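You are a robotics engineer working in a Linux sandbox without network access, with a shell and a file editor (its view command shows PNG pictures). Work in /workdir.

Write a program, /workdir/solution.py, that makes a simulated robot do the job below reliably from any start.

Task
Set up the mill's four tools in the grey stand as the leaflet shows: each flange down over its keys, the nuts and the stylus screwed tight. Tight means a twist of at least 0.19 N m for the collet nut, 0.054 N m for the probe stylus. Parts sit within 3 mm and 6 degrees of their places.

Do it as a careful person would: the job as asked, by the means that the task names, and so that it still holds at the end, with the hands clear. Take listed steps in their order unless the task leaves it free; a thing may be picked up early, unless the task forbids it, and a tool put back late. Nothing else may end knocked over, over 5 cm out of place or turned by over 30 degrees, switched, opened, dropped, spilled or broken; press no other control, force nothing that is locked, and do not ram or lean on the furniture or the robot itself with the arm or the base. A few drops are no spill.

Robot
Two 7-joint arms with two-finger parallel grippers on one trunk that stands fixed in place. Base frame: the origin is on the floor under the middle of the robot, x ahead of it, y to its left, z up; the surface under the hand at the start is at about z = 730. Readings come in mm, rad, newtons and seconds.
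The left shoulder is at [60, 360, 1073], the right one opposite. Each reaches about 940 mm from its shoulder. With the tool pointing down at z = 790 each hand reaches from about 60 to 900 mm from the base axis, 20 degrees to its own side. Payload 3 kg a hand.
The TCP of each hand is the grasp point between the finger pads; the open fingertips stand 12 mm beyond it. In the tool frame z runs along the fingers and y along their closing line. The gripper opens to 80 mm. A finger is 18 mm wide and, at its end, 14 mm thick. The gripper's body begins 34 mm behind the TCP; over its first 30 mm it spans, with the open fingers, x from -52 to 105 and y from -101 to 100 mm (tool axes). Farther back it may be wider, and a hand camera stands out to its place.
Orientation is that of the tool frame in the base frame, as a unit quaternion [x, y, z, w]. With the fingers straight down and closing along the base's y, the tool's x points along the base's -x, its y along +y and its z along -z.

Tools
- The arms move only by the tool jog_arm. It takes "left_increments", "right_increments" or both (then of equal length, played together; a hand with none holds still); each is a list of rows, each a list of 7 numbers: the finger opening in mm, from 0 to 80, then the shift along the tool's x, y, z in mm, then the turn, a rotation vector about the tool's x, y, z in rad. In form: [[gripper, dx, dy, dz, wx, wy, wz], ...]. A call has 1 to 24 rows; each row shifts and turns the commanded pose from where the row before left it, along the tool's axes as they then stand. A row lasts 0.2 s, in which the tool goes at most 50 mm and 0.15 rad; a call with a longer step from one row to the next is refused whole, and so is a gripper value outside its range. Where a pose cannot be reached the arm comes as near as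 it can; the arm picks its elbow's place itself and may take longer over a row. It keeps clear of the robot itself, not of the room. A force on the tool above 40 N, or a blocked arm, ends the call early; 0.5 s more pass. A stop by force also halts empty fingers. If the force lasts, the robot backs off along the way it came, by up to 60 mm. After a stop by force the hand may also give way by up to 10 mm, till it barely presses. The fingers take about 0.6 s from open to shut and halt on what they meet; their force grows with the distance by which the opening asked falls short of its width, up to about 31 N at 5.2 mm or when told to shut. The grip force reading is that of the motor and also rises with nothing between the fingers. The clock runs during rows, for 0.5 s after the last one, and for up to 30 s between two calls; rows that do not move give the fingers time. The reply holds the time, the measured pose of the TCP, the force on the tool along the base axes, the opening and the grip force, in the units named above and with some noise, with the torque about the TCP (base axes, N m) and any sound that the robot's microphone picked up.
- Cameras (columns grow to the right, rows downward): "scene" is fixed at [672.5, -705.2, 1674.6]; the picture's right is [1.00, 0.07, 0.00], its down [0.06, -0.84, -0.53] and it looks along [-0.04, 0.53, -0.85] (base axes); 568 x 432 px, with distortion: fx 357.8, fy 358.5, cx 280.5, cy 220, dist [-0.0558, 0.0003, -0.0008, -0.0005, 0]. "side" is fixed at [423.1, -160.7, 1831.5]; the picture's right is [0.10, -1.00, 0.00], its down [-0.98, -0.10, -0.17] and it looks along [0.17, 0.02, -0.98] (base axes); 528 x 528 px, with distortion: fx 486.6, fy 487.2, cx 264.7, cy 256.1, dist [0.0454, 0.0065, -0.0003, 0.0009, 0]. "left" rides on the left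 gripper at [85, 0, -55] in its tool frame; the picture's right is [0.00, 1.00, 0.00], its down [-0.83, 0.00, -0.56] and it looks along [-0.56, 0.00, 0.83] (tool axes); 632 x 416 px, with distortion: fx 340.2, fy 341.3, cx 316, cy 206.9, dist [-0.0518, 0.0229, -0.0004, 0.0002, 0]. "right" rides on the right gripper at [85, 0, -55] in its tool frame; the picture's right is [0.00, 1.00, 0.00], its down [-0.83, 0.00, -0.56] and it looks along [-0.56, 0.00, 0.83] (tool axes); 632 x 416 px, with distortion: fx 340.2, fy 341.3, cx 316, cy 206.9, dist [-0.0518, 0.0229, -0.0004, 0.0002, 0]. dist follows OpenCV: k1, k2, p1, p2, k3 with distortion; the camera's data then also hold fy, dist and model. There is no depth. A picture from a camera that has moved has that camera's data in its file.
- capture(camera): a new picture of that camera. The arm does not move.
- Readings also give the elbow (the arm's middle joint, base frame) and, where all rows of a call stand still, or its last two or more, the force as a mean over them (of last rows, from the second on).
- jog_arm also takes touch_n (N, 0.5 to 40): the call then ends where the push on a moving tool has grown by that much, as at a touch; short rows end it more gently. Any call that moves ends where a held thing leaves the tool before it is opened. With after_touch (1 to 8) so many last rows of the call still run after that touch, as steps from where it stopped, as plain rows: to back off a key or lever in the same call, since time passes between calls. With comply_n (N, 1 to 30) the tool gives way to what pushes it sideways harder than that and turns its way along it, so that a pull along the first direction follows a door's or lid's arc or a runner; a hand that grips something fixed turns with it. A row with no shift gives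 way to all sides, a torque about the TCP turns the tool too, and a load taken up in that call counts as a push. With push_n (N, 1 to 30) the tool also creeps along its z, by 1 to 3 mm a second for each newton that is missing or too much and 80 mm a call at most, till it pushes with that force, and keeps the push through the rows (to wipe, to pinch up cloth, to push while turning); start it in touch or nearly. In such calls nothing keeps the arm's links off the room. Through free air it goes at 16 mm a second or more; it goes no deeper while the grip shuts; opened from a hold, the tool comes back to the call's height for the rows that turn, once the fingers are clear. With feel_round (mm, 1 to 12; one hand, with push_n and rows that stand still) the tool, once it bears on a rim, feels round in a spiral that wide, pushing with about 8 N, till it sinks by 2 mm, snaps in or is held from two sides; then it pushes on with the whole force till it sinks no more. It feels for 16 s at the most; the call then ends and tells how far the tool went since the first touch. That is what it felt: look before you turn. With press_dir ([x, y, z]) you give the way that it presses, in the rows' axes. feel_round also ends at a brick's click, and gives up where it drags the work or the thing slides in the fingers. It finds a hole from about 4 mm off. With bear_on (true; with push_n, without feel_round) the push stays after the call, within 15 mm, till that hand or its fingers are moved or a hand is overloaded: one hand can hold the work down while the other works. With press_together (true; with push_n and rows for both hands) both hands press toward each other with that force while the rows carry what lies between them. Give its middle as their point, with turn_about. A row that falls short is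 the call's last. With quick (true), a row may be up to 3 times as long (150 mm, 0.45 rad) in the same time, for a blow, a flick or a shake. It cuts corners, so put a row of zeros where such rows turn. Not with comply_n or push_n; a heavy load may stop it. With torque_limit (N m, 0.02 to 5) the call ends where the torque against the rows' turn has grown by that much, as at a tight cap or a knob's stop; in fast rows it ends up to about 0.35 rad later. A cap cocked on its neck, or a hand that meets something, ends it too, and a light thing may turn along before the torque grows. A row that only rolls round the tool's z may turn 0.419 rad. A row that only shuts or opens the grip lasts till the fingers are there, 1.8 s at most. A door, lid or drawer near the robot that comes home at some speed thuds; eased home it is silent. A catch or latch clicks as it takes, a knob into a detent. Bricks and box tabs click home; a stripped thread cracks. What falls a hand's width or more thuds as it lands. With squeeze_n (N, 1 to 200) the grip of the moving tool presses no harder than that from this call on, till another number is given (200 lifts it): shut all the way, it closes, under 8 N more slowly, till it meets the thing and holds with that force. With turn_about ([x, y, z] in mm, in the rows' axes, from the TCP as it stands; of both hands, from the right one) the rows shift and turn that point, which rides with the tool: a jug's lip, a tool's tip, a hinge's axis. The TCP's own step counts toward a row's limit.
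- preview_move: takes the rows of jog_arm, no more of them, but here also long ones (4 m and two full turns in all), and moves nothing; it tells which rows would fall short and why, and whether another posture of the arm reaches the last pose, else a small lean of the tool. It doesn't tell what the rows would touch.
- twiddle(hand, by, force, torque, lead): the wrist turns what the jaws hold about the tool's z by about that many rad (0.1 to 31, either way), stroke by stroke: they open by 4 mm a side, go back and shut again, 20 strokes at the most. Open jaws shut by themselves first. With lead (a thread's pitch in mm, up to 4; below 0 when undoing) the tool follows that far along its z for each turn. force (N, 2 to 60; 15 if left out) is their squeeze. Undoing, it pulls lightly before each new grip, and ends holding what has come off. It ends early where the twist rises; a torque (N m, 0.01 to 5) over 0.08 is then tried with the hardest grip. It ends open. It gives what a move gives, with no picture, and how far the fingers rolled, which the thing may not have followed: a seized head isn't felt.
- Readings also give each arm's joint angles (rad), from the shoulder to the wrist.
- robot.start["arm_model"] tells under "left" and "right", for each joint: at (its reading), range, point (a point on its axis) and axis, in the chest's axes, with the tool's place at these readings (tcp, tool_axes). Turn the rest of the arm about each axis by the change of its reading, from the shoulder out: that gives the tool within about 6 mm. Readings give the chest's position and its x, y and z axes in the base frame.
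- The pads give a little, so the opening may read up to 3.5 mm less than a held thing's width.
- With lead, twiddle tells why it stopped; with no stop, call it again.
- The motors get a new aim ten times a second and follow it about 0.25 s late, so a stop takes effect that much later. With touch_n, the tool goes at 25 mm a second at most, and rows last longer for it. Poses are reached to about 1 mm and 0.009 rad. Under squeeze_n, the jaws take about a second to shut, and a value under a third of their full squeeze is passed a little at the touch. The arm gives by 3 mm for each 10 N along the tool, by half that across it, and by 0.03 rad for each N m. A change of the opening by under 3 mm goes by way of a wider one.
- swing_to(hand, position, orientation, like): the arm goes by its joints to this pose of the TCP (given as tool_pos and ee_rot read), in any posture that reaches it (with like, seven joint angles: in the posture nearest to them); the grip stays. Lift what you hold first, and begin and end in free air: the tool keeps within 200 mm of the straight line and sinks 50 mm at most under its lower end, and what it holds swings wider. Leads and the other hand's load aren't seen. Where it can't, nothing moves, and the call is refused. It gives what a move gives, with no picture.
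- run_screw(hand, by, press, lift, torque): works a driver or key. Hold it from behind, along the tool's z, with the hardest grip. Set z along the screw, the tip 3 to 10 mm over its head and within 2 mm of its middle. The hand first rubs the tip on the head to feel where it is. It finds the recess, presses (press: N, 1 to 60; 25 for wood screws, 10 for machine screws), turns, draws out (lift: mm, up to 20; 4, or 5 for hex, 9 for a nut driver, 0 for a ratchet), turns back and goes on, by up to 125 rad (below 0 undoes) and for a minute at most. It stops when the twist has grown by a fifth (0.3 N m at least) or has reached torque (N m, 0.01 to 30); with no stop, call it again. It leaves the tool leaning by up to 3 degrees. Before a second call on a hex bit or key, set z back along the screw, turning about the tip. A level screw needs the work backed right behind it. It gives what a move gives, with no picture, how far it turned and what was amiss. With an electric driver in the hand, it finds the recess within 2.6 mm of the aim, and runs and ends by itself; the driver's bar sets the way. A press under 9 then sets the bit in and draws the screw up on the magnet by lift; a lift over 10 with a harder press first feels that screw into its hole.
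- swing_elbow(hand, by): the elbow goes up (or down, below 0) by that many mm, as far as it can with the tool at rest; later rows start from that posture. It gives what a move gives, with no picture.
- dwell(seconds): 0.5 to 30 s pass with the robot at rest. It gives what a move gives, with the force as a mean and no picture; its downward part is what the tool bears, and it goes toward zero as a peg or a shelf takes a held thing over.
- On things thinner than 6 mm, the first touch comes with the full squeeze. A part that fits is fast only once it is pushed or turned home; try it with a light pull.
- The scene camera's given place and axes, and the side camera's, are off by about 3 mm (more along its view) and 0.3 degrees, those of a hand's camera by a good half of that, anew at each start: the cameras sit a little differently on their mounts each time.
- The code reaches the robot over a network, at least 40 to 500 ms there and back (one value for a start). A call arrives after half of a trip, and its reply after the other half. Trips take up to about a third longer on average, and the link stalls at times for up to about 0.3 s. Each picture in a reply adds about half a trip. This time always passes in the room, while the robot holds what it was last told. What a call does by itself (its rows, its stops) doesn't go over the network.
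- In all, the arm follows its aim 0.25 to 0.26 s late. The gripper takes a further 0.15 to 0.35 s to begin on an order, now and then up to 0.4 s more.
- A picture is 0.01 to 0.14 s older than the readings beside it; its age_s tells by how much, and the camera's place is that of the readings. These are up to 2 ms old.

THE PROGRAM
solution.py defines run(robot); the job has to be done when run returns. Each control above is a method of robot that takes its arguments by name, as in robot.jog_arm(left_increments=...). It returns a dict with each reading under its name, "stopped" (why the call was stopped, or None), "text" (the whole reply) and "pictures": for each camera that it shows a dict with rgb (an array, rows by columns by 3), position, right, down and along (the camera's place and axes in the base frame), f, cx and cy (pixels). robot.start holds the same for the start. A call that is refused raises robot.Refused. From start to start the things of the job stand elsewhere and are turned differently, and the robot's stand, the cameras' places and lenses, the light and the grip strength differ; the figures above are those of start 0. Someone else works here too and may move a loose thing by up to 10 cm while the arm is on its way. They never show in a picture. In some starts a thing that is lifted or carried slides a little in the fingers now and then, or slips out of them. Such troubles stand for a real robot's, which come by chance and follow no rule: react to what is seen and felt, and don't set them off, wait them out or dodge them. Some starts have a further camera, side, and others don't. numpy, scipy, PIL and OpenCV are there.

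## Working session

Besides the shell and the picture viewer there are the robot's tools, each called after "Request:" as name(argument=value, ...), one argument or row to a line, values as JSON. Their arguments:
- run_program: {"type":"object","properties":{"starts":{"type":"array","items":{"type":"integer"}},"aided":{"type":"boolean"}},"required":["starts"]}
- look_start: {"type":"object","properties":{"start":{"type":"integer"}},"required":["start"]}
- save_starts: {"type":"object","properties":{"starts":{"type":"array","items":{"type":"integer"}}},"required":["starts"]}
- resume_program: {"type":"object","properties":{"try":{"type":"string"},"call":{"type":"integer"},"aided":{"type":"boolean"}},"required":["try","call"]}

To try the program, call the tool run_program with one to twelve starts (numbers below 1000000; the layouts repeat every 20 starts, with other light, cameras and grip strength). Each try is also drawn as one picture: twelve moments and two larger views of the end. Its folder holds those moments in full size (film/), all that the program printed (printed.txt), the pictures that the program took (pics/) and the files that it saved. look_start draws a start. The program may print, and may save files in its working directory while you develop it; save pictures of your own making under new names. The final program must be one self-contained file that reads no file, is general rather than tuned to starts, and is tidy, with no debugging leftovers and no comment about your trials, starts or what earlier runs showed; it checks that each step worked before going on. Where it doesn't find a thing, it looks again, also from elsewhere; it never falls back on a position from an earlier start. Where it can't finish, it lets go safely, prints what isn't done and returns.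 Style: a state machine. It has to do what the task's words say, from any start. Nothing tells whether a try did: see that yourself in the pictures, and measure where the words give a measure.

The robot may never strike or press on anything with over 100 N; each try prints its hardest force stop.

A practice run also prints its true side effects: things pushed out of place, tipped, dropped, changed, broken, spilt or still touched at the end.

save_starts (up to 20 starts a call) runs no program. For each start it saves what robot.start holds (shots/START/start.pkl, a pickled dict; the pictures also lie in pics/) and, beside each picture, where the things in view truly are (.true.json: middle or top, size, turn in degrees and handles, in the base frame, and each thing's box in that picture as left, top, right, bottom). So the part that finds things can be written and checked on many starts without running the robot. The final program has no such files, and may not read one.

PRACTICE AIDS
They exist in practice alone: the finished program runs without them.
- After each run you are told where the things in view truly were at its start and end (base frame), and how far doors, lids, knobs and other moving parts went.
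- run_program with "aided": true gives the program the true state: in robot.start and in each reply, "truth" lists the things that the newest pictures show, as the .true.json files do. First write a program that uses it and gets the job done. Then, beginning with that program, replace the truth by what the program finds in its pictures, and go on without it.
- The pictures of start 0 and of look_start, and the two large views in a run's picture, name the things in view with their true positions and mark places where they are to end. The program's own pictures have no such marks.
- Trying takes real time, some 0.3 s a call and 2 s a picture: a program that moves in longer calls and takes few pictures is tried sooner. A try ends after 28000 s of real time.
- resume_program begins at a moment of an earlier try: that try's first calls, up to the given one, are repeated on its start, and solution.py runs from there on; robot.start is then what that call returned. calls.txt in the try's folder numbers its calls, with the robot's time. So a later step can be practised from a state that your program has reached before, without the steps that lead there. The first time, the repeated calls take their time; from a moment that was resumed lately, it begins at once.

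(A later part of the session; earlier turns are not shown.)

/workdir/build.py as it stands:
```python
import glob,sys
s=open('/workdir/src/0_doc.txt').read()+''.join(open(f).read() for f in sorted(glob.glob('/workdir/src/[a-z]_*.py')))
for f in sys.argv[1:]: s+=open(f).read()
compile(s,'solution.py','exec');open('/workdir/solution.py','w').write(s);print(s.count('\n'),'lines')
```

```bash
cd /workdir && sed -n 1,280p src/h_job.py
```

```text
# ---------------------------------------------------------------- the state machine

FRESH_STARTS = 4
ATTEMPTS = 30      # at one step of the leaflet
PROBES = np.concatenate([radius * heading(np.arange(count) * 360.0 / count)
                         for radius, count in ((0.0, 1), (1.2, 6), (2.4, 10), (3.6, 14))])


class Job:
    """Each state does one thing, checks it, and returns the next state."""

    def __init__(self, robot):
        self.robot, self.arm, self.camera, self.world = robot, Arm(robot, "right"), Camera(), World()
        self.steps, self.undone = list(LEAFLET), []
        self.references, self.leads, self.tried, self.misses = [], [], [], []
        self.part = self.grip = self.hold = self.landing = self.resting_pose = None
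        self.attempts = 0

    def run(self):
        state, last_resorts = self.park, {self.start_over: self.finish, self.give_up: self.finish, self.finish: None}
        while state:
            try:
                state = state()
            except (Trouble, self.robot.Refused) as trouble:
                print(f"Trouble in {state.__name__}{f' ({self.part.kind.name})' if self.part else ''}: {trouble}")
                state = last_resorts.get(state, self.recover if self.part else self.start_over)

    # ---- moving and looking

    @property
    def load(self):
        return self.hold.skin(self.part.solid) if self.arm.holding else None

    def surroundings(self, margin):
        """The relief of everything that is not in the hand."""
        return self.world.relief(without=self.part if self.arm.holding else None).widened(margin)

    def travel(self, *goals):
        """Goes to the last pose by way of the others, as low as is safe; with a part, at a walking pace."""
        arm, poses = self.arm, [self.arm.pose]
        opening, stride = (arm.opening, 22) if arm.holding else (arm.grip, 45)
        for corner in route(arm.pose, list(goals), self.surroundings(12), opening, self.load):
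            if np.linalg.norm(corner.place - poses[-1].place) > 0.01 or corner[1:] != poses[-1][1:]:
                poses += between(poses[-1], corner, stride)
        arm.move(poses[1:])

    def lower(self, pose, slack):
        """Brings the open hand down to the pose, gently, and at most `slack` mm short of it."""
        arm = self.arm
        outside = pose.shifted(self.world.stand.way_out(pose, hand_skin(round(arm.grip))))
        above = self.surroundings(12).above(outside, arm.grip, 3)
        self.travel(above.raised(15))
        met = arm.approach(above, 6) or arm.feel([outside, pose], 6, stride=4)
        if met and np.linalg.norm(arm.pose.place - pose.place) > slack:
            raise Trouble("the fingers met something")

    def emerge(self):
        """Draws the hand and what it holds out from under the stand's plate. True if it was there."""
        arm, points = self.arm, hand_skin(round(self.arm.opening))
        shift = self.world.stand.way_out(arm.pose, np.r_[points, self.load] if arm.holding else points)
        if shift.any():
            arm.feel([arm.pose.shifted(shift).raised(3)], 22)
        return shift.any()

    def unwind(self):
        """Rises high over the bench, backing off first if need be, and takes up a roomy posture."""
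        arm = self.arm
        for back in (0, 80):
            pose = arm.pose.shifted(-back * arm.pose.axes[2])
            high = pose.raised(max(0.0, self.world.bench + 330 - pose.place[2]))
            if not arm.play(between(arm.pose, pose, 30) + between(pose, high, 30)):
                break
        arm.swing_home()

    def take(self, width):
        """Closes the fingers on something of that width; with None, of any width."""
        arm = self.arm
        arm.shut(width or self.part.kind.width)
        if not arm.holding or width and not -4 < arm.opening - width < 1.5:
            arm.holding = False
            raise Trouble("the fingers did not close on it")

    def let_go(self, opening):
        """Opens the fingers and rises until they have room to open fully. What clings to them is twisted off."""
        arm = self.arm
        arm.open(opening)
        self.hold = None
        self.emerge()
        released, clear = arm.pose, self.surroundings(12).above(arm.pose.raised(10), 80, 10)
        if not in_reach(clear.place, 15):
            clear = clear.shifted(40 * unit(SHOULDER - clear.place))
        arm.play(between(arm.pose, clear, 25))
        for turn in (15, -15):
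            if arm.reading("force")[2] < -5:
                arm.feel([released], 8)
                arm.feel([arm.pose._replace(yaw=released.yaw + turn)], 15)
                arm.play(between(arm.pose, clear, 25))
        arm.grip = 80.0

    def look_from(self, pose):
        self.travel(pose)
        return self.arm.look(self.camera)

    # ---- getting to know the bench

    def park(self):
        """Takes the left hand out of the way."""
        left = Arm(self.robot, "left")
        left.move(between(left.pose, Pose(np.array([450.0, 480.0, 1100.0]), 0.0, 0.0), 45))
        return self.survey

    def survey(self):
        """Looks over the bench for the stand, the rack and the tray; if need be, from further places."""
        world = self.world
        for spots in (((600, -480), (600, -180), (590, 90)), ((480, 150), (480, -200), (480, -650), (720, -350))):
            for x, y in spots:
                pose = Pose(np.array([x, y, 1100.0]), 0.0, -20.0)
                self.arm.move(between(self.arm.pose, pose, 45))
                self.references.append((pose, self.arm.look(self.camera)))
            views = [view for _, view in self.references]
            self.camera.balance(views)
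            self.camera.align(views)
            if all([find_fixture(fixture, views, world.bench) for fixture in (world.stand, world.rack, world.tray)]):
                world.stand.face(views)
                return self.calibrate
        raise Trouble("the stand, the rack or the tray was not found")

    def calibrate(self):
        """Feels the height of the stand, then fits the stand and the camera's mount to pictures from all sides."""
        arm, world, stand = self.arm, self.world, self.world.stand
        spot = Pose(to_base(stand.frame, np.array([0, -28, 12])), bearing(stand.frame.axes[1]), 0.0)
        arm.grip = 0.0
        arm.move(between(arm.pose, spot.raised(200), 45) + between(spot.raised(200), spot.raised(25), 45))
        if arm.play(between(arm.pose, spot.raised(-20), 1.3), touch_n=4) != "touch":
            raise Trouble("the stand's top was not felt")
        world.rest_on(arm.frame.place[2] - 12.4 - stand.height)
        arm.grip = 80.0
        views = [view for _, view in self.references]
        views += [self.look_from(viewpoint(stand.frame.place, yaw, 195)) for yaw in steps(*yaw_range(spot.place), 100)]
        self.camera.align(views)
        fit = fit_edges(stand.outline, stand.frame, views, (5, 5, 0, 0, 0, 0.05), (3, 3, 3, 0.01, 0.01, 0.01),
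                        (8, 6, 4, 3, 2, 2, 1.5, 1.5))
        if fit.support < 0.6:
            raise Trouble("the stand does not look as it should")
        stand.frame, self.camera.mount = fit.frame, fit.mount
        for fixture in (world.rack, world.tray):
            find_fixture(fixture, views, world.bench)
        return self.take_stock

    def take_stock(self):
        """Looks under the stand and at the tray, and notes the parts that stand in the rack and the tray."""
        world, stand = self.world, self.world.stand
        low = viewpoint(to_base(stand.frame, np.array([0, -30, -stand.height])), bearing(stand.frame.axes[1]), 290, 25.0)
        for pose in [low] + [viewpoint(world.tray.frame.place + 20 * UP, yaw, 240, -10.0) for yaw in (60.0, -15.0)]:
            self.references.append((pose, self.look_from(pose)))
        for kind in sorted({part.kind for part in world.parts}, key=lambda kind: (-kind.solid.radius, kind.name)):
            found = self.at_home(kind, [view for _, view in self.references])
            for part in (part for part in world.parts if part.kind is kind):
                for sighting in found:
                    if part.foot is None and sighting.score > FAINT and not world.taken(sighting, part):
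                        part.seen_as(sighting)
        if not self.attempts and any(part.foot is None for part in world.parts):
            raise Trouble("a part is missing from the rack or the tray")
        world.holes = [circle_edges(part.at(part.kind.sink), part.solid.radius + 2, 3).points
                       for part in world.parts if part.kind.sink and part.foot is not None]
        return self.choose

    def at_home(self, kind, views):
        """Sightings of such a part standing in its rack or tray, in pictures taken from the reference poses."""
        fixture = self.world.home(kind)
        spans = [steps(-half, half, 2.5) for half in fixture.half - 8]
        centres = to_base(fixture.frame, grid(*spans, [kind.solid.length / 2 - kind.sink]))
        return sightings(kind.solid, centres, UP, kind.sink - 1, views[:-2] if kind in HOLDERS else views[-2:], STANDING, 8)

    # ---- finding the next part

    def choose(self):
        if not self.steps:
            return self.finish
        kind, pocket = self.steps.pop(0)
        goal = self.world.stand.pocket(pocket)
        self.part = min((part for part in self.world.parts if part.kind is kind and part.pocket is None),
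                        key=lambda part: np.inf if part.foot is None else np.linalg.norm(part.foot - goal))
        self.part.pocket, self.attempts, self.leads, self.tried, self.misses = pocket, 0, [], [], []
        return self.search if self.part.foot is None else self.locate

    def locate(self):
        """Takes a close look where the part is thought to be."""
        part = self.part
        views = [self.look_from(pose) for pose in viewpoints(part, self.world, self.arm.pose.yaw)]
        sighting = self.world.close_look(part, views, np.interp(self.attempts, (5, 15), (LIKELY, FAINT)))
        if sighting is None:
            self.misses.append(part.foot)
            self.attempts += 0.5
            return self.follow_lead if self.leads else self.search
        part.seen_as(sighting)
        if part.kind in HOLDERS and tilt(part.axis) < 6:
            part.slot = slot_bearing(part.foot, views)
        self.leads = []
        return self.judge

    def search(self):
        """Takes the survey's pictures again, and hunts for the part wherever they have changed."""
        part, world = self.part, self.world
        self.attempts += 3
        if self.attempts > ATTEMPTS:
            return self.give_up
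        part.foot = None
        views = [self.look_from(pose) for pose, _ in self.references]
        found = [sighting for sighting in self.at_home(part.kind, views) if sighting.score > FAINT]
        for view, (_, earlier) in zip(views, self.references):
            world.heed_news(view, earlier, part)
        found += world.leads(part, views) + [self.in_place()]
        self.leads = []
        for sighting in sorted(found, key=self.promise, reverse=True):
            if not world.taken(sighting, part) and all(np.linalg.norm(sighting.foot - lead.foot) > 25 for lead in self.leads):
                self.leads.append(sighting)
        del self.leads[5:]
        return self.follow_lead

    def promise(self, lead):
        """The lead's score, less for each time that the hand has been there in vain."""
        misses = sum(np.linalg.norm(foot - lead.foot) < 20 for foot in self.misses)
        return lead.score * 0.8 ** (misses + len(self.tried_at(lead.foot, 20)))

    def follow_lead(self):
        self.part.seen_as(self.leads.pop(0))
        return self.locate

    def in_place(self):
        """The part as it would stand if it had just been put in its place."""
        kind = self.part.kind
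        return Sighting(LIKELY, self.world.centre(self.part.pocket) + kind.touch * UP, UP, kind.hidden - 1)

    def tried_at(self, foot, radius):
        """The hand's poses in this step's earlier grips on a part that was seen about here."""
        return [pose for earlier, pose in self.tried if np.linalg.norm(earlier - foot) < radius]

    def judge(self):
        """Decides from the part's pose what is left to do with it."""
        part, kind = self.part, self.part.kind
        if self.world.seated(part, part) and (part.tight or not kind.twist):
            part.placed = True
            return self.choose
        self.attempts += 1
        if self.attempts > ATTEMPTS:
            return self.give_up
        on_thread = kind.twist and self.world.excess(part, part) < kind.touch - kind.seat + 2
        return self.screw if on_thread else self.grasp

    # ---- bringing it to its place

    def landings(self, relief, kind, hold, opening):
        stand = self.world.stand.frame
        return landings(relief, kind, hold, self.world.centre(self.part.pocket), bearing(stand.axes[0]), opening)

    def reachable(self, plans, hold, *way):
        """The first of these landings that the arm can reach by way of those poses, with some room to spare."""
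        kind, centre = self.part.kind, self.world.centre(self.part.pocket)
        feet = centre + np.outer([kind.mouth + 70, kind.touch - 15, kind.mouth + 70], UP)
        return next((plan for plan in plans if self.arm.can_reach(*way, *(hold.pose(foot, plan.yaw) for foot in feet))), None)

    def grips(self, style):
        """The grips of that style: the roomy ones first, those tried here later, and those tried twice not at all."""
        relief, tried = self.world.relief_round(self.part), [attitude(pose) for pose in self.tried_at(self.part.foot, 4)]
        for margin in (7, 4, 1.5):
            wide = relief.widened(margin)
            grips = [(tried.count(attitude(grip.pose)), grip) for grip in style(self.part, wide, margin)]
            for tries, grip in sorted(grips, key=lambda pair: 4 * pair[0] - pair[1].merit):
                if tries < 2 and accessible(grip, wide, self.world.stand):
                    yield grip

    def direct_grip(self, style, kind):
        """A grip from which the part can go to its place, and the landing for it."""
        others, plans, unreachable = self.world.relief(without=self.part).widened(2), {}, set()
        for grip in self.grips(style):
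            hold = grip.hold
            alike = (round(hold.pitch), *np.rint(hold.foot), hold.slot, grip.opening)
```

```bash
cd /workdir && sed -n 281,540p src/h_job.py; cat debug.py exp/under.py
```

```text
            if alike not in plans:
                plans[alike] = self.landings(others, kind, hold, grip.opening)
            if plans[alike] and attitude(grip.pose) not in unreachable:
                if plan := self.reachable(plans[alike], hold, *visit(grip.pose)):
                    return grip, plan, grip.pose
                unreachable.add(attitude(grip.pose))
        return None

    def interim_grip(self, style):
        """A grip from which the part can be laid handier, and the pose that does so."""
        others, useless = self.world.relief(without=self.part).widened(8), set()
        for grip in self.grips(style):
            if (attitude(grip.pose), round(grip.hold.pitch)) not in useless:
                spot = laying(others, self.world, self.part, grip)
                if spot and self.arm.can_reach(*visit(grip.pose), spot):
                    return grip, None, spot
                useless.add((attitude(grip.pose), round(grip.hold.pitch)))
        return None

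    def drawing_grip(self):
        """A grip by which the part can be drawn out from under the stand, and the pose that it is drawn to."""
        stand, middle = self.world.stand, self.part.middle
        for grip in self.grips(functools.partial(tip_grips, stand)) if stand.shelters(middle) else ():
            spot = grip.pose.shifted((self.world.lane(middle, 130) - middle) * [1, 1, 0])
            if self.arm.can_reach(*visit(grip.pose), spot):
                return grip, None, spot
        return None

    def plan_grip(self):
        kind = self.part.kind
        plan = (self.direct_grip(end_grips, kind) or self.direct_grip(side_grips, kind)
                or kind.twist and self.direct_grip(side_grips, kind._replace(twist=0.0))
                or self.interim_grip(flange_grips) or self.interim_grip(side_grips) or self.drawing_grip()
                or self.interim_grip(rough_grips))
        if not plan:
            raise Trouble("there is no room to grip it")
        return plan

    def grasp(self):
        self.grip, self.landing, self.resting_pose = self.plan_grip()
        self.tried.append((self.part.foot, self.grip.pose))
        self.arm.grip = self.grip.opening
        self.lower(self.grip.pose, 3)
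        self.take(self.grip.width)
        self.hold = Hold.of(self.arm.frame, self.part.foot, self.part.axis, self.grip.hold.slot)
        return self.lift

    def lift(self):
        arm = self.arm
        if self.emerge() and self.landing:
            self.resting_pose = arm.pose.raised(-3)
        hangs = self.landing and self.part.kind in HOLDERS and self.hold.slot is None
        if hangs:
            self.hold = self.grip.hold
        if arm.feel([self.surroundings(3).above(arm.pose.raised(8), arm.opening, 8, self.load)], 22):
            arm.holding = False
            raise Trouble("it is stuck")
        return self.straighten if hangs else self.carry if self.landing else self.set_down

    def straighten(self):
        """Finds out how a holder has come to hang in the fingers."""
        self.travel(self.surroundings(12).above(self.arm.pose._replace(roll=0.0), self.arm.opening, 15, self.load))
        self.check_hold(steps(-75, 75, 1.5))
        plans = self.landings(self.surroundings(2), self.part.kind, self.hold, self.grip.opening)
        self.landing = self.reachable(plans, self.hold)
        return self.carry if self.landing else self.set_down

    def carry(self):
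        """Takes the part over its pocket; if it is upright, by way of the strip in front of the stand."""
        world, hold, opening, here = self.world, self.hold, self.arm.opening, self.arm.pose
        centre, relief, length = world.centre(self.part.pocket), self.surroundings(12), max(self.part.solid.length, 100)
        if np.linalg.norm((here.place - centre)[:2]) > 60 and tilt(self.part.axis) < 10:
            turning = world.lane(centre, length)
            yaw = min((self.landing.yaw, bearing(world.stand.frame.axes[1])),
                      key=lambda yaw: max(0.0, -relief.room(hold.pose(turning + 15 * UP, yaw), opening)))
            first = Pose(world.lane(here.place, length), yaw if abs(yaw - here.yaw) < 50 else here.yaw, 0.0)
            way = [hold.pose(world.lane(pose.place, length), pose.yaw)
                   for pose in [first] + between(first, Pose(turning, yaw, 0.0), 70, 90)]
            self.travel(*way[:-1], relief.above(way[-1], opening, 15, self.load))
        self.travel(relief.above(hold.pose(centre, self.landing.yaw), opening, 18, self.load))
        return self.insert

    def check_hold(self, swings=(0.0,)):
        """Measures how far the part has slid along its axis, and by which of these angles it has swung."""
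        solid, view = self.part.solid, self.arm.look(self.camera)
        holds, slides = [self.hold.swung(swing) for swing in swings], solid.length / 2 + steps(-16, 4, 0.5)[:, None]
        centres = np.concatenate([to_base(view.hand, hold.foot + slides * hold.axis) for hold in holds])
        axes = np.repeat([hold.axis @ view.hand.axes for hold in holds], len(slides), 0)
        expected = likeness(solid, to_base(view.hand, self.hold.foot + solid.length / 2 * self.hold.axis)[None],
                            self.hold.axis @ view.hand.axes, [view], -1, 0.7)[0]
        for sighting in sightings(solid, centres, axes, -1, [view], LOOSE if len(swings) > 1 else HELD, 4)[:1]:
            hold = Hold.of(view.hand, sighting.foot, sighting.axis, self.hold.slot)
            if sighting.score > max(FAINT, 1.2 * expected) and np.linalg.norm(hold.foot - self.hold.foot) > 2:
                self.hold = hold

    def height(self):
        """How high the held part's foot is over the stand."""
        return to_base(self.arm.frame, self.hold.foot)[2] - self.world.stand.frame.place[2]

    def insert(self):
        """Lowers the part into its place, feeling round for the opening if it lands on the rim."""
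        arm, kind, yaw = self.arm, self.part.kind, self.landing.yaw
        centre = self.world.centre(self.part.pocket)
        entry = self.hold.pose(centre + (kind.mouth + 4) * UP, yaw)
        if not arm.approach(entry.raised(arm.pose.place[2] - entry.place[2] - 8), 5):
            arm.approach(entry, 5)
        scale = 4 if kind in HOLDERS else 1
        for shift in scale * PROBES:
            foot = centre + shift + (kind.touch + self.landing.short - 5) * UP
            goal = Pose(foot - self.hold.foot @ arm.frame.axes, yaw, self.hold.pitch)
            arm.move([goal.raised(arm.pose.place[2] - goal.place[2])])
            arm.feel([goal], 4 + 2 * (kind in HOLDERS), stride=3.5)
            if self.height() > kind.touch + self.landing.short + 4 and not shift.any():
                self.check_hold()
            if self.entered(centre + shift):
                break
            arm.move(between(arm.pose, arm.pose.raised(2 + 2 * scale), 10))
        else:
            raise Trouble("it does not go in")
        self.part.seen_as(self.in_place())
        if self.landing.turns:
            return self.screw
        self.let_go(self.grip.opening)
        return self.locate

    def entered(self, centre):
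        """Works the part home from where it has touched. False if it stands on the rim instead."""
        arm, kind = self.arm, self.part.kind
        if self.landing.turns:
            if self.height() < kind.mouth + 2.5:
                self.turn_pressing(self.landing.last_yaw, 8, 2.5)
                if self.height() < kind.mouth - 2 or arm.feel([arm.pose.raised(3)], 4, stride=1.5):
                    return True
                arm.move(between(arm.pose, self.hold.pose(centre + (kind.mouth + 2) * UP, self.landing.yaw), 10))
            return False
        for swing in (-4, 4, 0) if kind in HOLDERS and self.hold.slot is not None else ():
            if kind.seat + 2.5 < self.height() < kind.seat + 12:
                self.turn_pressing(self.landing.yaw + swing, 0.9, 5)
        return self.height() < kind.caught

    def turn_pressing(self, yaw, pace, force):
        """Turns the held part round its axis while pressing it down."""
        arm = self.arm
        foot = to_base(arm.aim, self.hold.foot)
        arm.play([self.hold.pose(foot, turn) for turn in steps(arm.pose.yaw, yaw, pace)[1:]], about=self.hold.foot,
                 push_n=force, press_dir=[float(value) for value in -self.hold.axis])

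    def set_down(self):
        """Puts the part where it was taken from, or on a free spot."""
        arm, part, pose, self.resting_pose = self.arm, self.part, self.resting_pose, None
        self.travel(self.surroundings(3).above(pose, arm.opening, 15, self.load))
        arm.feel([pose.raised(-1)], 4)
        if pose is not self.grip.pose:
            part.seen_as(Sighting(0.0, to_base(pose, self.hold.foot), self.hold.axis @ pose.axes, -1))
        self.let_go(self.grip.opening)
        return self.locate

    # ---- screwing

    def plan_strokes(self, opening):
        part, kind = self.part, self.part.kind
        foot = self.world.centre(part.pocket) + kind.seat * UP
        relief = self.world.relief(without=part).widened(2)
        for hold in screwing_holds(kind):
            for allowed in (1, 3.5, 6):
                plan = sweep(relief, hold, foot, opening, allowed)
                if plan and self.arm.can_reach(hold.pose(foot, plan.yaw), hold.pose(foot, plan.last_yaw)):
                    return hold, foot + plan.short * UP, plan
        raise Trouble("there is no room to turn it")

    def screw(self):
        """Turns the part stroke by stroke until it is tight."""
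        arm, part, kind = self.arm, self.part, self.part.kind
        opening, self.hold = kind.width + 11, None
        arm.open(opening)
        hold, foot, plan = self.plan_strokes(opening)
        start, about, pace = hold.pose(foot, plan.yaw), hold.foot if hold.pitch else None, 8 if hold.pitch else 17
        self.lower(start, 2)
        for _ in range(math.ceil(7 * 360 / (plan.yaw - plan.last_yaw))):
            arm.settle(start)
            self.take(kind.width)
            stroke = [hold.pose(foot, yaw) for yaw in steps(plan.yaw, plan.last_yaw, pace)[1:]]
            if arm.play(stroke, about, torque_limit=max(0.1, kind.twist)):
                part.tight = self.tighten(hold, foot, plan.last_yaw)
            if part.tight:
                part.foot = foot - plan.short * UP
                self.let_go(opening)
                return self.locate
            arm.open(opening)
            arm.move([hold.pose(foot, yaw) for yaw in steps(arm.pose.yaw, plan.yaw, pace)])
        raise Trouble("it does not get tight")

    def tighten(self, hold, foot, last_yaw):
        """Turns on in small steps. True once the part has twice borne a third more twist than is asked."""
        arm, wanted, borne = self.arm, 1.35 * self.part.kind.twist, 0
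        for yaw in np.arange(arm.pose.yaw - 3, max(last_yaw, arm.pose.yaw - 65), -3):
            arm.move([hold.pose(foot, yaw)])
            borne += arm.reading("ft_torque")[2] > 0.7 * wanted and arm.twist() > wanted
            if borne == 2 or arm.reading("ft_torque")[2] > 2 * wanted + 0.05:
                return True
        return False

    # ---- mishaps, and the end

    def recover(self):
        """Puts down what is held, frees the hand, and looks for the part where it is likeliest to be."""
        arm, part = self.arm, self.part
        self.attempts += 1
        if self.attempts > ATTEMPTS:
            return self.give_up
        near_place = self.hold and np.linalg.norm((arm.frame.place - self.in_place().foot)[:2]) < 40
        if arm.holding and self.hold and not (near_place and self.height() < part.kind.caught):
            if arm.cramped:
                self.unwind()
            if self.resting_pose:
                return self.set_down
            arm.feel([arm.pose.raised(-350)], 4)
        next_state = self.search if part.foot is None or len(self.tried_at(part.foot, 4)) > 1 else self.locate
        if near_place:
            part.seen_as(self.in_place())
            next_state = self.locate
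        elif self.hold and np.linalg.norm((arm.frame.place - self.grip.pose.place)[:2]) > 30:
            next_state = self.search
        self.let_go(max(arm.grip, arm.opening + 10))
        self.unwind()
        return next_state

    def start_over(self):
        """Frees the hand and gets to know the bench afresh."""
        self.attempts += 1
        if self.attempts > FRESH_STARTS:
            return self.finish
        self.camera, self.world, self.references = Camera(), World(), []
        self.unwind()
        self.arm.open(80)
        return self.survey

    def give_up(self):
        """Leaves this step, and those that build on it, undone."""
        pocket = self.part.pocket
        self.undone += [(self.part.kind, pocket)] + [step for step in self.steps if step[1] == pocket]
        self.steps = [step for step in self.steps if step[1] != pocket]
        if self.arm.holding and self.hold:
            self.arm.feel([self.arm.pose.raised(-250)], 4)
        self.let_go(self.arm.opening + 10)
        return self.choose

    def finish(self):
        """Tells what is left undone, and takes the hand clear."""
        arm = self.arm
        for kind, pocket in self.undone + self.steps:
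            print(f"Not done: the {kind.name} of pocket {pocket + 1}")
        arm.open(max(arm.grip, arm.opening + 8))
        arm.play(between(arm.pose, arm.pose.raised(max(10.0, self.world.bench + 300 - arm.pose.place[2])), 30))
        return None


def run(robot):
    Job(robot).run()


# ======== debug
import json as _json, pickle as _pickle, time as _time, traceback as _tb
np.set_printoptions(suppress=True, linewidth=220, precision=1)
_LOG=[];_CALLS=[];_PICS=[]
_NAMES={'chuck':'chuck','probe':'touch probe','red collet':'large','green collet':'medium','blue collet':'small','end mill':'end mill','chamfer mill':'chamfer','drill':'drill','nut':'nut','stylus':'stylus'}
def _log(*a):
    _LOG.append(' '.join(str(x) for x in a))
class _Proxy:
    def __init__(s,r): s._r=r;s.start=r.start;s.Refused=r.Refused;s.clock=0;s.truth=[];s.n=0;s.last=r.start
    def __getattr__(s,name):
        f=getattr(s._r,name)
        def call(**k):
            try: r=f(**k)
            except s._r.Refused as e:
                _log('   REFUSED',name,e);_CALLS.append((name,k,str(e)));raise
            s.n+=1
            c=dict(r);c['pictures']={n:{a:b for a,b in p.items() if a!='rgb'} for n,p in (r.get('pictures') or {}).items()}
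            _CALLS.append((name,k,c));s.clock=r.get('clock',s.clock)
            if 'right_tool_pos' in r: s.last=r
            if name=='capture':
                s.truth=r.get('truth') or []
                _PICS.append(dict(name=str(len(_PICS)),tool=list(map(float,s.last['right_tool_pos'])),rot=list(map(float,s.last['right_ee_rot'])),opening=s.last['right_opening'],truth=s.truth))
                _log('   %6.1f #%d picture %d'%(s.clock,s.n,len(_PICS)-1))
            elif name=='preview_move':
                if 'fall short' in r['text']: _log('   preview',r['text'][:200].replace('\n',' | '))
            elif 'left_increments' not in k:
                ex=[l[:110] for l in r['text'].split('\n') if not l.startswith(('clock','left_','right_','chest','left joints','right joints','stops so far','truth'))]
                A=Rotation.from_quat(r['right_ee_rot']).as_matrix().T
                _log('   %6.1f #%d'%(s.clock,s.n),len(k.get('right_increments',[])),{a:b for a,b in k.items() if a not in('right_increments','turn_about','press_dir')} or '',np.array(r['right_tool_pos']),'yaw %.0f p %.0f'%(bearing(A[1])-90,math.degrees(math.atan2(-A[0,2],-A[2,2])))+(' r %.0f'%math.degrees(math.asin(A[1,2])) if abs(A[1,2])>0.03 else ''),'F',r['right_force'],'Tz',r['right_ft_torque'][2],'op',r['right_opening'],'j7',r['right_joint angles'][6],ex or '')
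            return r
        return call
def _wrap(name,after=None):
    f=getattr(Job,name)
    @functools.wraps(f)
    def g(s,*a,**k):
        if not after: _log('%6.1f #%d STATE'%(s.robot.clock,s.robot.n),name,s.part and (s.part.kind.name,s.part.pocket),'att',s.attempts)
        if name in('choose','locate','grasp','search','screw') and not s.arm.holding: _snap(s,name)
        t=_time.process_time()
        try: r=f(s,*a,**k)
        except Exception as e:
            if not after: _log('  TROUBLE',repr(e))
            raise
        if after: after(s,r,*a)
        if _time.process_time()-t>5: _log('  cpu',name,round(_time.process_time()-t,1))
        return r
    setattr(Job,name,g)
_SNAPS=[];_REFS=[]
def _plain(v):
    return (type(v).__name__,[_plain(x) for x in v]) if isinstance(v,tuple) and hasattr(v,'_fields') else ('',v)
def _unplain(v): return globals()[v[0]](*[_unplain(x) for x in v[1]]) if v[0] else v[1]
def _snap(s,name):
    W=s.world
    if not _REFS: _REFS.extend((tuple(p),{k:_plain(x) for k,x in vars(v).items() if k not in('camera','cache','heeded')}) for p,v in s.references)
    _SNAPS.append(_pickle.dumps(dict(state=name,clock=s.robot.clock,camera=vars(s.camera),holes=W.holes,bench=W.bench,fx=[tuple(f.frame) for f in(W.stand,W.rack,W.tray)],
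        parts=[{k:v for k,v in vars(p).items() if k not in('kind','solid')} for p in W.parts],steps=[LEAFLET.index(x) for x in s.steps],
        part=s.part and W.parts.index(s.part),leads=[tuple(l) for l in s.leads],arm=(_plain(s.arm.aim),s.arm.yaw,s.arm.grip))))
def _restore(s,path,clock,state=None):
    refs,snaps=_pickle.load(open(path+'/snaps.pkl','rb'));snaps=[_pickle.loads(x) for x in snaps]
    d=[x for x in snaps if abs(x['clock']-clock)<0.06 and state in(None,x['state'])][0];W=s.world
    vars(s.camera).update(d['camera']);W.bench=d['bench'];W.holes=d.get('holes',[])
    for f,x in zip((W.stand,W.rack,W.tray),d['fx']): f.frame=Frame(*x)
    for p,x in zip(W.parts,d['parts']): vars(p).update(x)
    s.steps=[LEAFLET[i] for i in d['steps']];s.part=None if d['part'] is None else W.parts[d['part']];s.leads=[Sighting(*l) for l in d['leads']]
    s.arm.aim,s.arm.yaw,s.arm.grip=_unplain(d['arm'][0]),*d['arm'][1:]
    for p,x in refs:
        v=View.__new__(View);vars(v).update({k:_unplain(y) for k,y in x.items()});v.camera=s.camera;v.cache={};v.heeded=np.ones(v.clear.shape,np.float32);s.references.append((Pose(*p),v))
    return getattr(s,d['state'])
def _true(s,c):
    T=[x for x in s.robot.truth if _NAMES[s.part.kind.name] in x['name']]
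    if not T: return ''
    x=min(T,key=lambda x:np.linalg.norm(np.array(x['centre'])-c));return 'TRUE %s yaw %s tilt %s z %s'%(x['centre'],x['yaw'],x['tilt'],x['foot_top_z'])
def _seen(s,r,*a):
    p=s.part;c=p.at(p.solid.length/2);_log('  SEEN',r,'centre',c,'foot z %.1f tilt %.1f bearing %.0f'%(p.foot[2],tilt(p.axis),bearing(p.axis)),'slot',p.slot,_true(s,c))
def _held(s,r):
    f=to_base(s.arm.frame,s.hold.foot);c=f+s.hold.axis@s.arm.frame.axes*s.part.solid.length/2;_log('  HELD',s.hold.foot,'pitch %.1f'%s.hold.pitch,'foot',f,'centre',c,_true(s,c))
for _n in 'park start_over survey calibrate take_stock choose locate search judge grasp lift carry insert set_down screw straighten follow_lead recover give_up finish'.split():
    if hasattr(Job,_n): _wrap(_n)
_wrap('locate',lambda s,r:_seen(s,'%s %.2f'%(r.__name__,_LAST[0].score if _LAST[0] else 0)));_wrap('check_hold',lambda s,r,*a:_held(s,r))
_LAST=[None];_cl0=World.close_look
def _cl(s,p,v,*a): _LAST[0]=_cl0(s,p,v,*a);return _LAST[0]
World.close_look=_cl
_wrap('plan_grip',lambda s,r:_log('  GRIP',r[0].pose,'op',r[0].opening,'merit %.1f'%r[0].merit,'hold',r[0].hold,r[1],'' if r[1] else r[2]))
_wrap('plan_strokes',lambda s,r,*a:_log('  STROKES',r))
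_wrap('entered',lambda s,r,c:_log('  entered',r,c,'height %.1f'%s.height()))
_wrap('calibrate',lambda s,r:_log('  CAL bench %.1f'%s.world.bench,[f.frame.place for f in s.world.fixtures],s.camera.mount*[1,1,1,1e3,1e3,1e3],s.camera.offset))
_wrap('take_stock',lambda s,r:_log('  STOCK',[(p.kind.name,p.foot) for p in s.world.parts]))
_wrap('search',lambda s,r:_log('  LEADS',s.part.foot,[(round(l.score,2),l.foot+l.axis*s.part.solid.length/2,round(tilt(l.axis))) for l in s.leads]))
def run(robot):
    P=_Proxy(robot);J=Job(P)
    try: _MAIN(J)
    except Exception: _log(_tb.format_exc());print(_tb.format_exc())
    finally:
        print('clock',P.clock,'calls',P.n,'pictures',len(_PICS))
        open('log.txt','w').write('\n'.join(_LOG)+'\n');_json.dump(_PICS,open('log.json','w'))
        _pickle.dump((_REFS,_SNAPS),open('snaps.pkl','wb'))
        _pickle.dump(({k:v for k,v in robot.start.items() if k!='pictures'},_CALLS),open('calls.pkl','wb'))
def _MAIN(J): J.run()


# ======== practice: put parts under the stand
import random as _random
_done=set();_carry0=Job.carry
@functools.wraps(_carry0)
def _carry(s):
    key=(s.part.kind.name,s.part.pocket)
    if key in _done or s.part.kind in HOLDERS or s.hold.pitch: return _carry0(s)
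    _done.add(key)
    if _random.random()>0.55: return _carry0(s)
    arm=s.arm;y=_random.uniform(-290,-90);spot=np.array([565,y,730.])
    pose=s.hold.pose(spot,0.0);s.travel(s.hold.pose(np.array([520,arm.pose.place[1],745.]),0.0),pose.raised(15));arm.feel([pose.raised(-1)],4)
    s.part.seen_as(Sighting(0,spot,UP,-1));s.let_go(s.grip.opening)
    arm.grip=0.0;z=750 if s.part.kind not in CUTTERS else 746.5;p=-55 if z==750 else -50
    a=Pose(np.array([515,y+_random.uniform(-3,3),z]),180.0,p);s.travel(a.raised(20));arm.feel([a],5)
    x=_random.uniform(612,645)-s.part.solid.radius-12
    arm.feel([a._replace(place=np.r_[x,a.place[1:]])],8);arm.feel([a.shifted([30,0,5])],8)
    _log('  INJECT',np.array([x,y]));arm.grip=80.0;s.part.foot=None;s.unwind()
    return s.search
Job.carry=_carry
def _MAIN(J):
    _random.seed(int(J.robot.start['right_tool_pos'][0]*10+J.robot.start['left_tool_pos'][1]*1000));J.run()
```

```bash
cd /workdir && python build.py debug.py && grep -c INJECT solution.py; cat story.py; cat t_ch.py; cat lab.py | head -60; cat data.py
```

```text
2157 lines
0
"""story.py run... : one line per step that had trouble"""
import sys,re,glob
full='-f' in sys.argv
for d in [d for a in sys.argv[1:] if a[0]!='-' for d in sorted(glob.glob('runs/'+a+'*'),key=lambda x:int(x.split('start')[1]))]:
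    try: L=open(d+'/log.txt').read().replace('np.float64','').replace('np.int64','').replace('array','').split('\n')
    except OSError: print(d,'no log');continue
    steps=[];cur=None
    n=lambda s:[round(float(x)) for x in re.findall(r'-?\d+\.?\d*(?:e-?\d+)?',s)]
    for l in L:
        m=re.search(r"^ *([\d.]+) #(\d+) STATE (\w+) (.*) att",l)
        if m:
            t,st,who=m.group(1),m.group(3),m.group(4)
            if st=='choose': cur=dict(who=None,ev=[],bad=False,t=t);steps.append(cur)
            elif cur:
                if st!='finish': cur['who']=who
                if st=='give_up': cur['ev'].append('**GIVE UP**');cur['bad']=True
                if st=='screw': cur['ev'].append('screw')
            continue
        if not cur: 
            if 'TROUBLE' in l: print(d,l)
            continue
        if 'Traceback' in l: cur['ev'].append('**CRASH**');cur['bad']=True
        if 'INJECT' in l: cur['ev'].append('INJ%s'%n(l.split('[')[1]));cur['bad']=True
        elif 'TROUBLE' in l and 'injected' not in l: cur['ev'].append('!!%s@%s'%(l.split('(',1)[1][1:-2][:60],t));cur['bad']=True
        elif 'LEADS' in l: cur['ev'].append('search');cur['bad']=True
        elif 'SEEN' in l:
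            m=re.search(r'SEEN (\w+) ([\d.]+) centre (\[.*?\]) foot z \S+ tilt (\S+) bearing (\S+) slot \S+ ?(?:TRUE (\[.*?\]) yaw (\S+) tilt (\S+))?',l)
            if m.group(1)!='judge': cur['ev'].append('miss'+('(true %s t%s)'%(n(m.group(6)),m.group(8)) if m.group(6) and full else ''));continue
            c=n(m.group(3));e=''
            if m.group(6):
                T=n(m.group(6));err=max(abs(a-b) for a,b in zip(c,T));te=abs(float(m.group(8))-float(m.group(4)))
                if err>4 or te>5: e='(TRUE %s t%s)'%(T,m.group(8))
            else: e='(no truth)'
            cur['ev'].append('%s%s%s'%(str(c).replace(' ',''),' t%.0f b%s'%(float(m.group(4)),m.group(5)) if float(m.group(4))>3 else '',e))
        elif 'GRIP' in l:
            m=re.search(r'yaw=\(?([-\d.e]+)\)?, pitch=\(?([-\d.e]+)\)?, roll=\(?([-\d.e]+)',l);g=[round(float(x)) for x in m.groups()]
            cur['ev'].append('%s(%d,%d%s)'%('G' if 'Landing' in l else 'lay',g[0],g[1],',r%d'%g[2] if g[2] else ''))
        elif 'HELD' in l: cur['ev'].append('held p%s'%re.search(r'pitch (\S+)',l).group(1))
        elif 'entered False' in l:
            if cur['ev'][-1].startswith('rim'): cur['ev'][-1]='rim%d'%(int(cur['ev'][-1][3:])+1)
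            else: cur['ev'].append('rim1')
    print('==',d,'clock',t)
    for s in steps:
        if s['bad'] or len(s['ev'])>6: print(' ',s['t'],s['who'],' '.join(s['ev'][2:] if not full else s['ev']).replace(', ',',')[:2500 if full else 620])
from lab import *
import pickle,sys
def load(run):
    refs,snaps=pickle.load(open(f'runs/{run}/snaps.pkl','rb'));d=pickle.loads(snaps[-1])
    cam=Camera();vars(cam).update(d['camera']);W=World();W.bench=d['bench']
    for f,x in zip((W.stand,W.rack,W.tray),d['fx']): f.frame=Frame(*x)
    R=[mkview(run,str(k),cam) for k in (0,1,2,7,8)]
    return cam,W,R,[pickle.loads(s) for s in snaps]
if __name__=='__main__':
    run=sys.argv[1];cam,W,R,S=load(run);first=int(sys.argv[2]) if len(sys.argv)>2 else pickle.load(open(f'runs/{run}/drops.pkl','rb'))[5]['refs']
    ims=[]
    for k,r in enumerate(R[:4]):
        v=mkview(run,str(first+k),cam);m=changes(v,r,750)
        a=np.ascontiguousarray(v.rgb[::-1,::-1,::-1]);b=a.copy();b[m[::-1,::-1]>0]=(255,0,255);ims+=[a,b]
    mont(ims,2,'v/ch.png',1.0)
import glob,json,cv2,numpy as np,data
from mont import mont
np.set_printoptions(suppress=True,linewidth=220,precision=2)
for f in sorted(glob.glob('/workdir/src/[a-z]_*.py')): exec(compile(open(f).read(),f,'exec'))
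def mkview(run,name,cam):
    e=data.get(run,name);op=e['opening']
    v=View(data.pic(e),cam,Frame(np.array(e['tool']),Rotation.from_quat(e['rot']).as_matrix().T),op);v.e=e;v.name=name
    return v
def draw(v,pts,s=3,crop=None,col=(0,0,255),im=None):
    if im is None:
        im=np.ascontiguousarray(v.rgb[:,:,::-1]).copy();im[v.clear==0]//=2
        im=cv2.resize(im,None,fx=s,fy=s,interpolation=cv2.INTER_CUBIC)
    uv=v.project(pts)
    for u,w in (uv+0.5)*s-0.5: cv2.circle(im,(int(u*16),int(w*16)),12,col,-1,cv2.LINE_AA,4)
    if crop:
        c=((uv.min(0)+uv.max(0))/2*s).astype(int);im=cv2.copyMakeBorder(im,crop,crop,crop,crop,0)
        c=np.clip(c,0,[632*s,416*s])+crop;im=im[c[1]-crop:c[1]+crop,c[0]-crop:c[0]+crop]
    return np.ascontiguousarray(im[::-1,::-1])
import json,glob,cv2,numpy as np
from mont import mont
def load(run):
    L=json.load(open(f'runs/{run}/log.json'))
    F=sorted(glob.glob(f'runs/{run}/pics/*_right.png'),key=lambda f:int(f.split('/')[-1].split('_')[0]))
    F=[f for f in F if not f.split('/')[-1].startswith('000')]
    F=F[-len(L):]
    out=[]
    for e,f in zip(L,F): e['file']=f;out.append(e)
    return out
def pic(e):
    c=json.load(open(e['file'][:-4]+'.json'));c['rgb']=cv2.imread(e['file'])[:,:,::-1].copy()
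    for k in('position','right','down','along','dist'): c[k]=np.array(c[k],float)
    return c
_c={}
def get(run,name):
    if run not in _c: _c[run]=load(run)
    return [e for e in _c[run] if e['name']==name][0]
def im(run,name): return np.ascontiguousarray(cv2.imread(get(run,name)['file'])[::-1,::-1])
```

Request:
run_program(
  starts=[86,87],
)

```text
start 86: the program ran to its end; ended at 1178 s after 621 calls; force stops 0; side effects: none; picture: runs/029_start86/film.png
truly, at the start (base frame, mm): collet chuck middle [559.0, 173.0, 808.0], turned -65.0 degrees; large collet middle [547.0, -512.0, 763.0], turned -90.0 degrees; end mill middle [667.0, -446.0, 771.0], turned -90.0 degrees; collet chuck middle [559.0, 91.0, 808.0], turned -125.0 degrees; medium collet middle [547.0, -570.0, 763.0], turned -90.0 degrees; chamfer mill middle [667.0, -490.0, 769.0], turned -90.0 degrees; collet chuck middle [641.0, 91.0, 808.0], turned -30.0 degrees; small collet middle [547.0, -454.0, 763.0], turned -90.0 degrees; twist drill middle [667.0, -534.0, 774.0], turned -90.0 degrees; touch probe middle [641.0, 173.0, 818.0], turned -75.0 degrees; collet nut middle [605.0, -442.0, 766.0], turned -85.0 degrees; collet nut middle [608.0, -510.0, 766.0], turned -86.0 degrees; collet nut middle [614.0, -581.0, 766.0], turned -91.0 degrees; probe stylus middle [667.0, -578.0, 771.0], turned -90.0 degrees; setting block middle [730.0, 418.0, 748.0], turned 0.0 degrees; toe strap middle [581.0, 433.0, 737.0], turned 3.0 degrees
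truly, at the end (base frame, mm): collet chuck middle [670.0, -230.0, 808.0], turned -91.0 degrees; large collet middle [670.0, -66.0, 878.0], turned -113.0 degrees; end mill middle [670.0, -66.0, 897.0], turned -120.0 degrees; collet chuck middle [670.0, -148.0, 808.0], turned -90.0 degrees; medium collet middle [670.0, -148.0, 878.0], turned -116.0 degrees; chamfer mill middle [670.0, -148.0, 895.0], turned 168.0 degrees; collet chuck middle [670.0, -66.0, 808.0], turned -91.0 degrees; small collet middle [670.0, -230.0, 878.0], turned -115.0 degrees; twist drill middle [670.0, -230.0, 900.0], turned -114.0 degrees; touch probe middle [670.0, -313.0, 818.0], turned -91.0 degrees; collet nut middle [670.0, -66.0, 885.0], turned -72.0 degrees; collet nut middle [670.0, -148.0, 885.0], turned 26.0 degrees; collet nut middle [670.0, -230.0, 884.0], turned 157.0 degrees; probe stylus middle [670.0, -313.0, 919.0], turned -88.0 degrees; leaflet middle [894.0, -107.0, 863.0], turned -86.0 degrees; toe strap middle [581.0, 505.0, 737.0], turned -2.0 degrees
clock 1177.5 calls 621 pictures 67

start 87: the program ran to its end; ended at 1467 s after 699 calls; force stops 0; side effects: none; picture: runs/029_start87/film.png
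truly, at the start (base frame, mm): collet chuck middle [559.0, 173.0, 808.0], turned -65.0 degrees; large collet middle [547.0, -512.0, 763.0], turned -90.0 degrees; end mill middle [667.0, -446.0, 771.0], turned -90.0 degrees; collet chuck middle [559.0, 91.0, 808.0], turned -125.0 degrees; medium collet middle [547.0, -570.0, 763.0], turned -90.0 degrees; chamfer mill middle [667.0, -490.0, 769.0], turned -90.0 degrees; collet chuck middle [641.0, 91.0, 808.0], turned -30.0 degrees; small collet middle [547.0, -454.0, 763.0], turned -90.0 degrees; twist drill middle [667.0, -534.0, 774.0], turned -90.0 degrees; touch probe middle [641.0, 173.0, 818.0], turned -75.0 degrees; collet nut middle [601.0, -446.0, 766.0], turned -89.0 degrees; collet nut middle [601.0, -508.0, 766.0], turned -96.0 degrees; collet nut middle [600.0, -583.0, 766.0], turned -92.0 degrees; probe stylus middle [667.0, -578.0, 771.0], turned -90.0 degrees; toe strap middle [581.0, 433.0, 737.0], turned 3.0 degrees; setting block middle [730.0, 418.0, 748.0], turned 0.0 degrees
truly, at the end (base frame, mm): collet chuck middle [670.0, -231.0, 808.0], turned -91.0 degrees; large collet middle [670.0, -67.0, 878.0], turned -109.0 degrees; end mill middle [670.0, -67.0, 897.0], turned -120.0 degrees; collet chuck middle [670.0, -149.0, 808.0], turned -91.0 degrees; medium collet middle [670.0, -149.0, 878.0], turned -100.0 degrees; chamfer mill middle [670.0, -149.0, 895.0], turned -116.0 degrees; collet chuck middle [670.0, -67.0, 808.0], turned -91.0 degrees; small collet middle [670.0, -231.0, 878.0], turned -116.0 degrees; twist drill middle [670.0, -231.0, 900.0], turned -115.0 degrees; touch probe middle [670.0, -313.0, 818.0], turned -91.0 degrees; collet nut middle [670.0, -67.0, 885.0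], turned -83.0 degrees; collet nut middle [670.0, -149.0, 885.0], turned 38.0 degrees; collet nut middle [670.0, -231.0, 884.0], turned -126.0 degrees; probe stylus middle [670.0, -313.0, 919.0], turned -89.0 degrees; leaflet middle [928.0, -121.0, 863.0], turned -93.0 degrees; toe strap middle [581.0, 505.0, 737.0], turned -2.0 degrees
Trouble in lift (chuck): it slipped out of the fingers
Trouble in grasp (nut): the fingers did not close on it
clock 1467.0 calls 699 pictures 79
```

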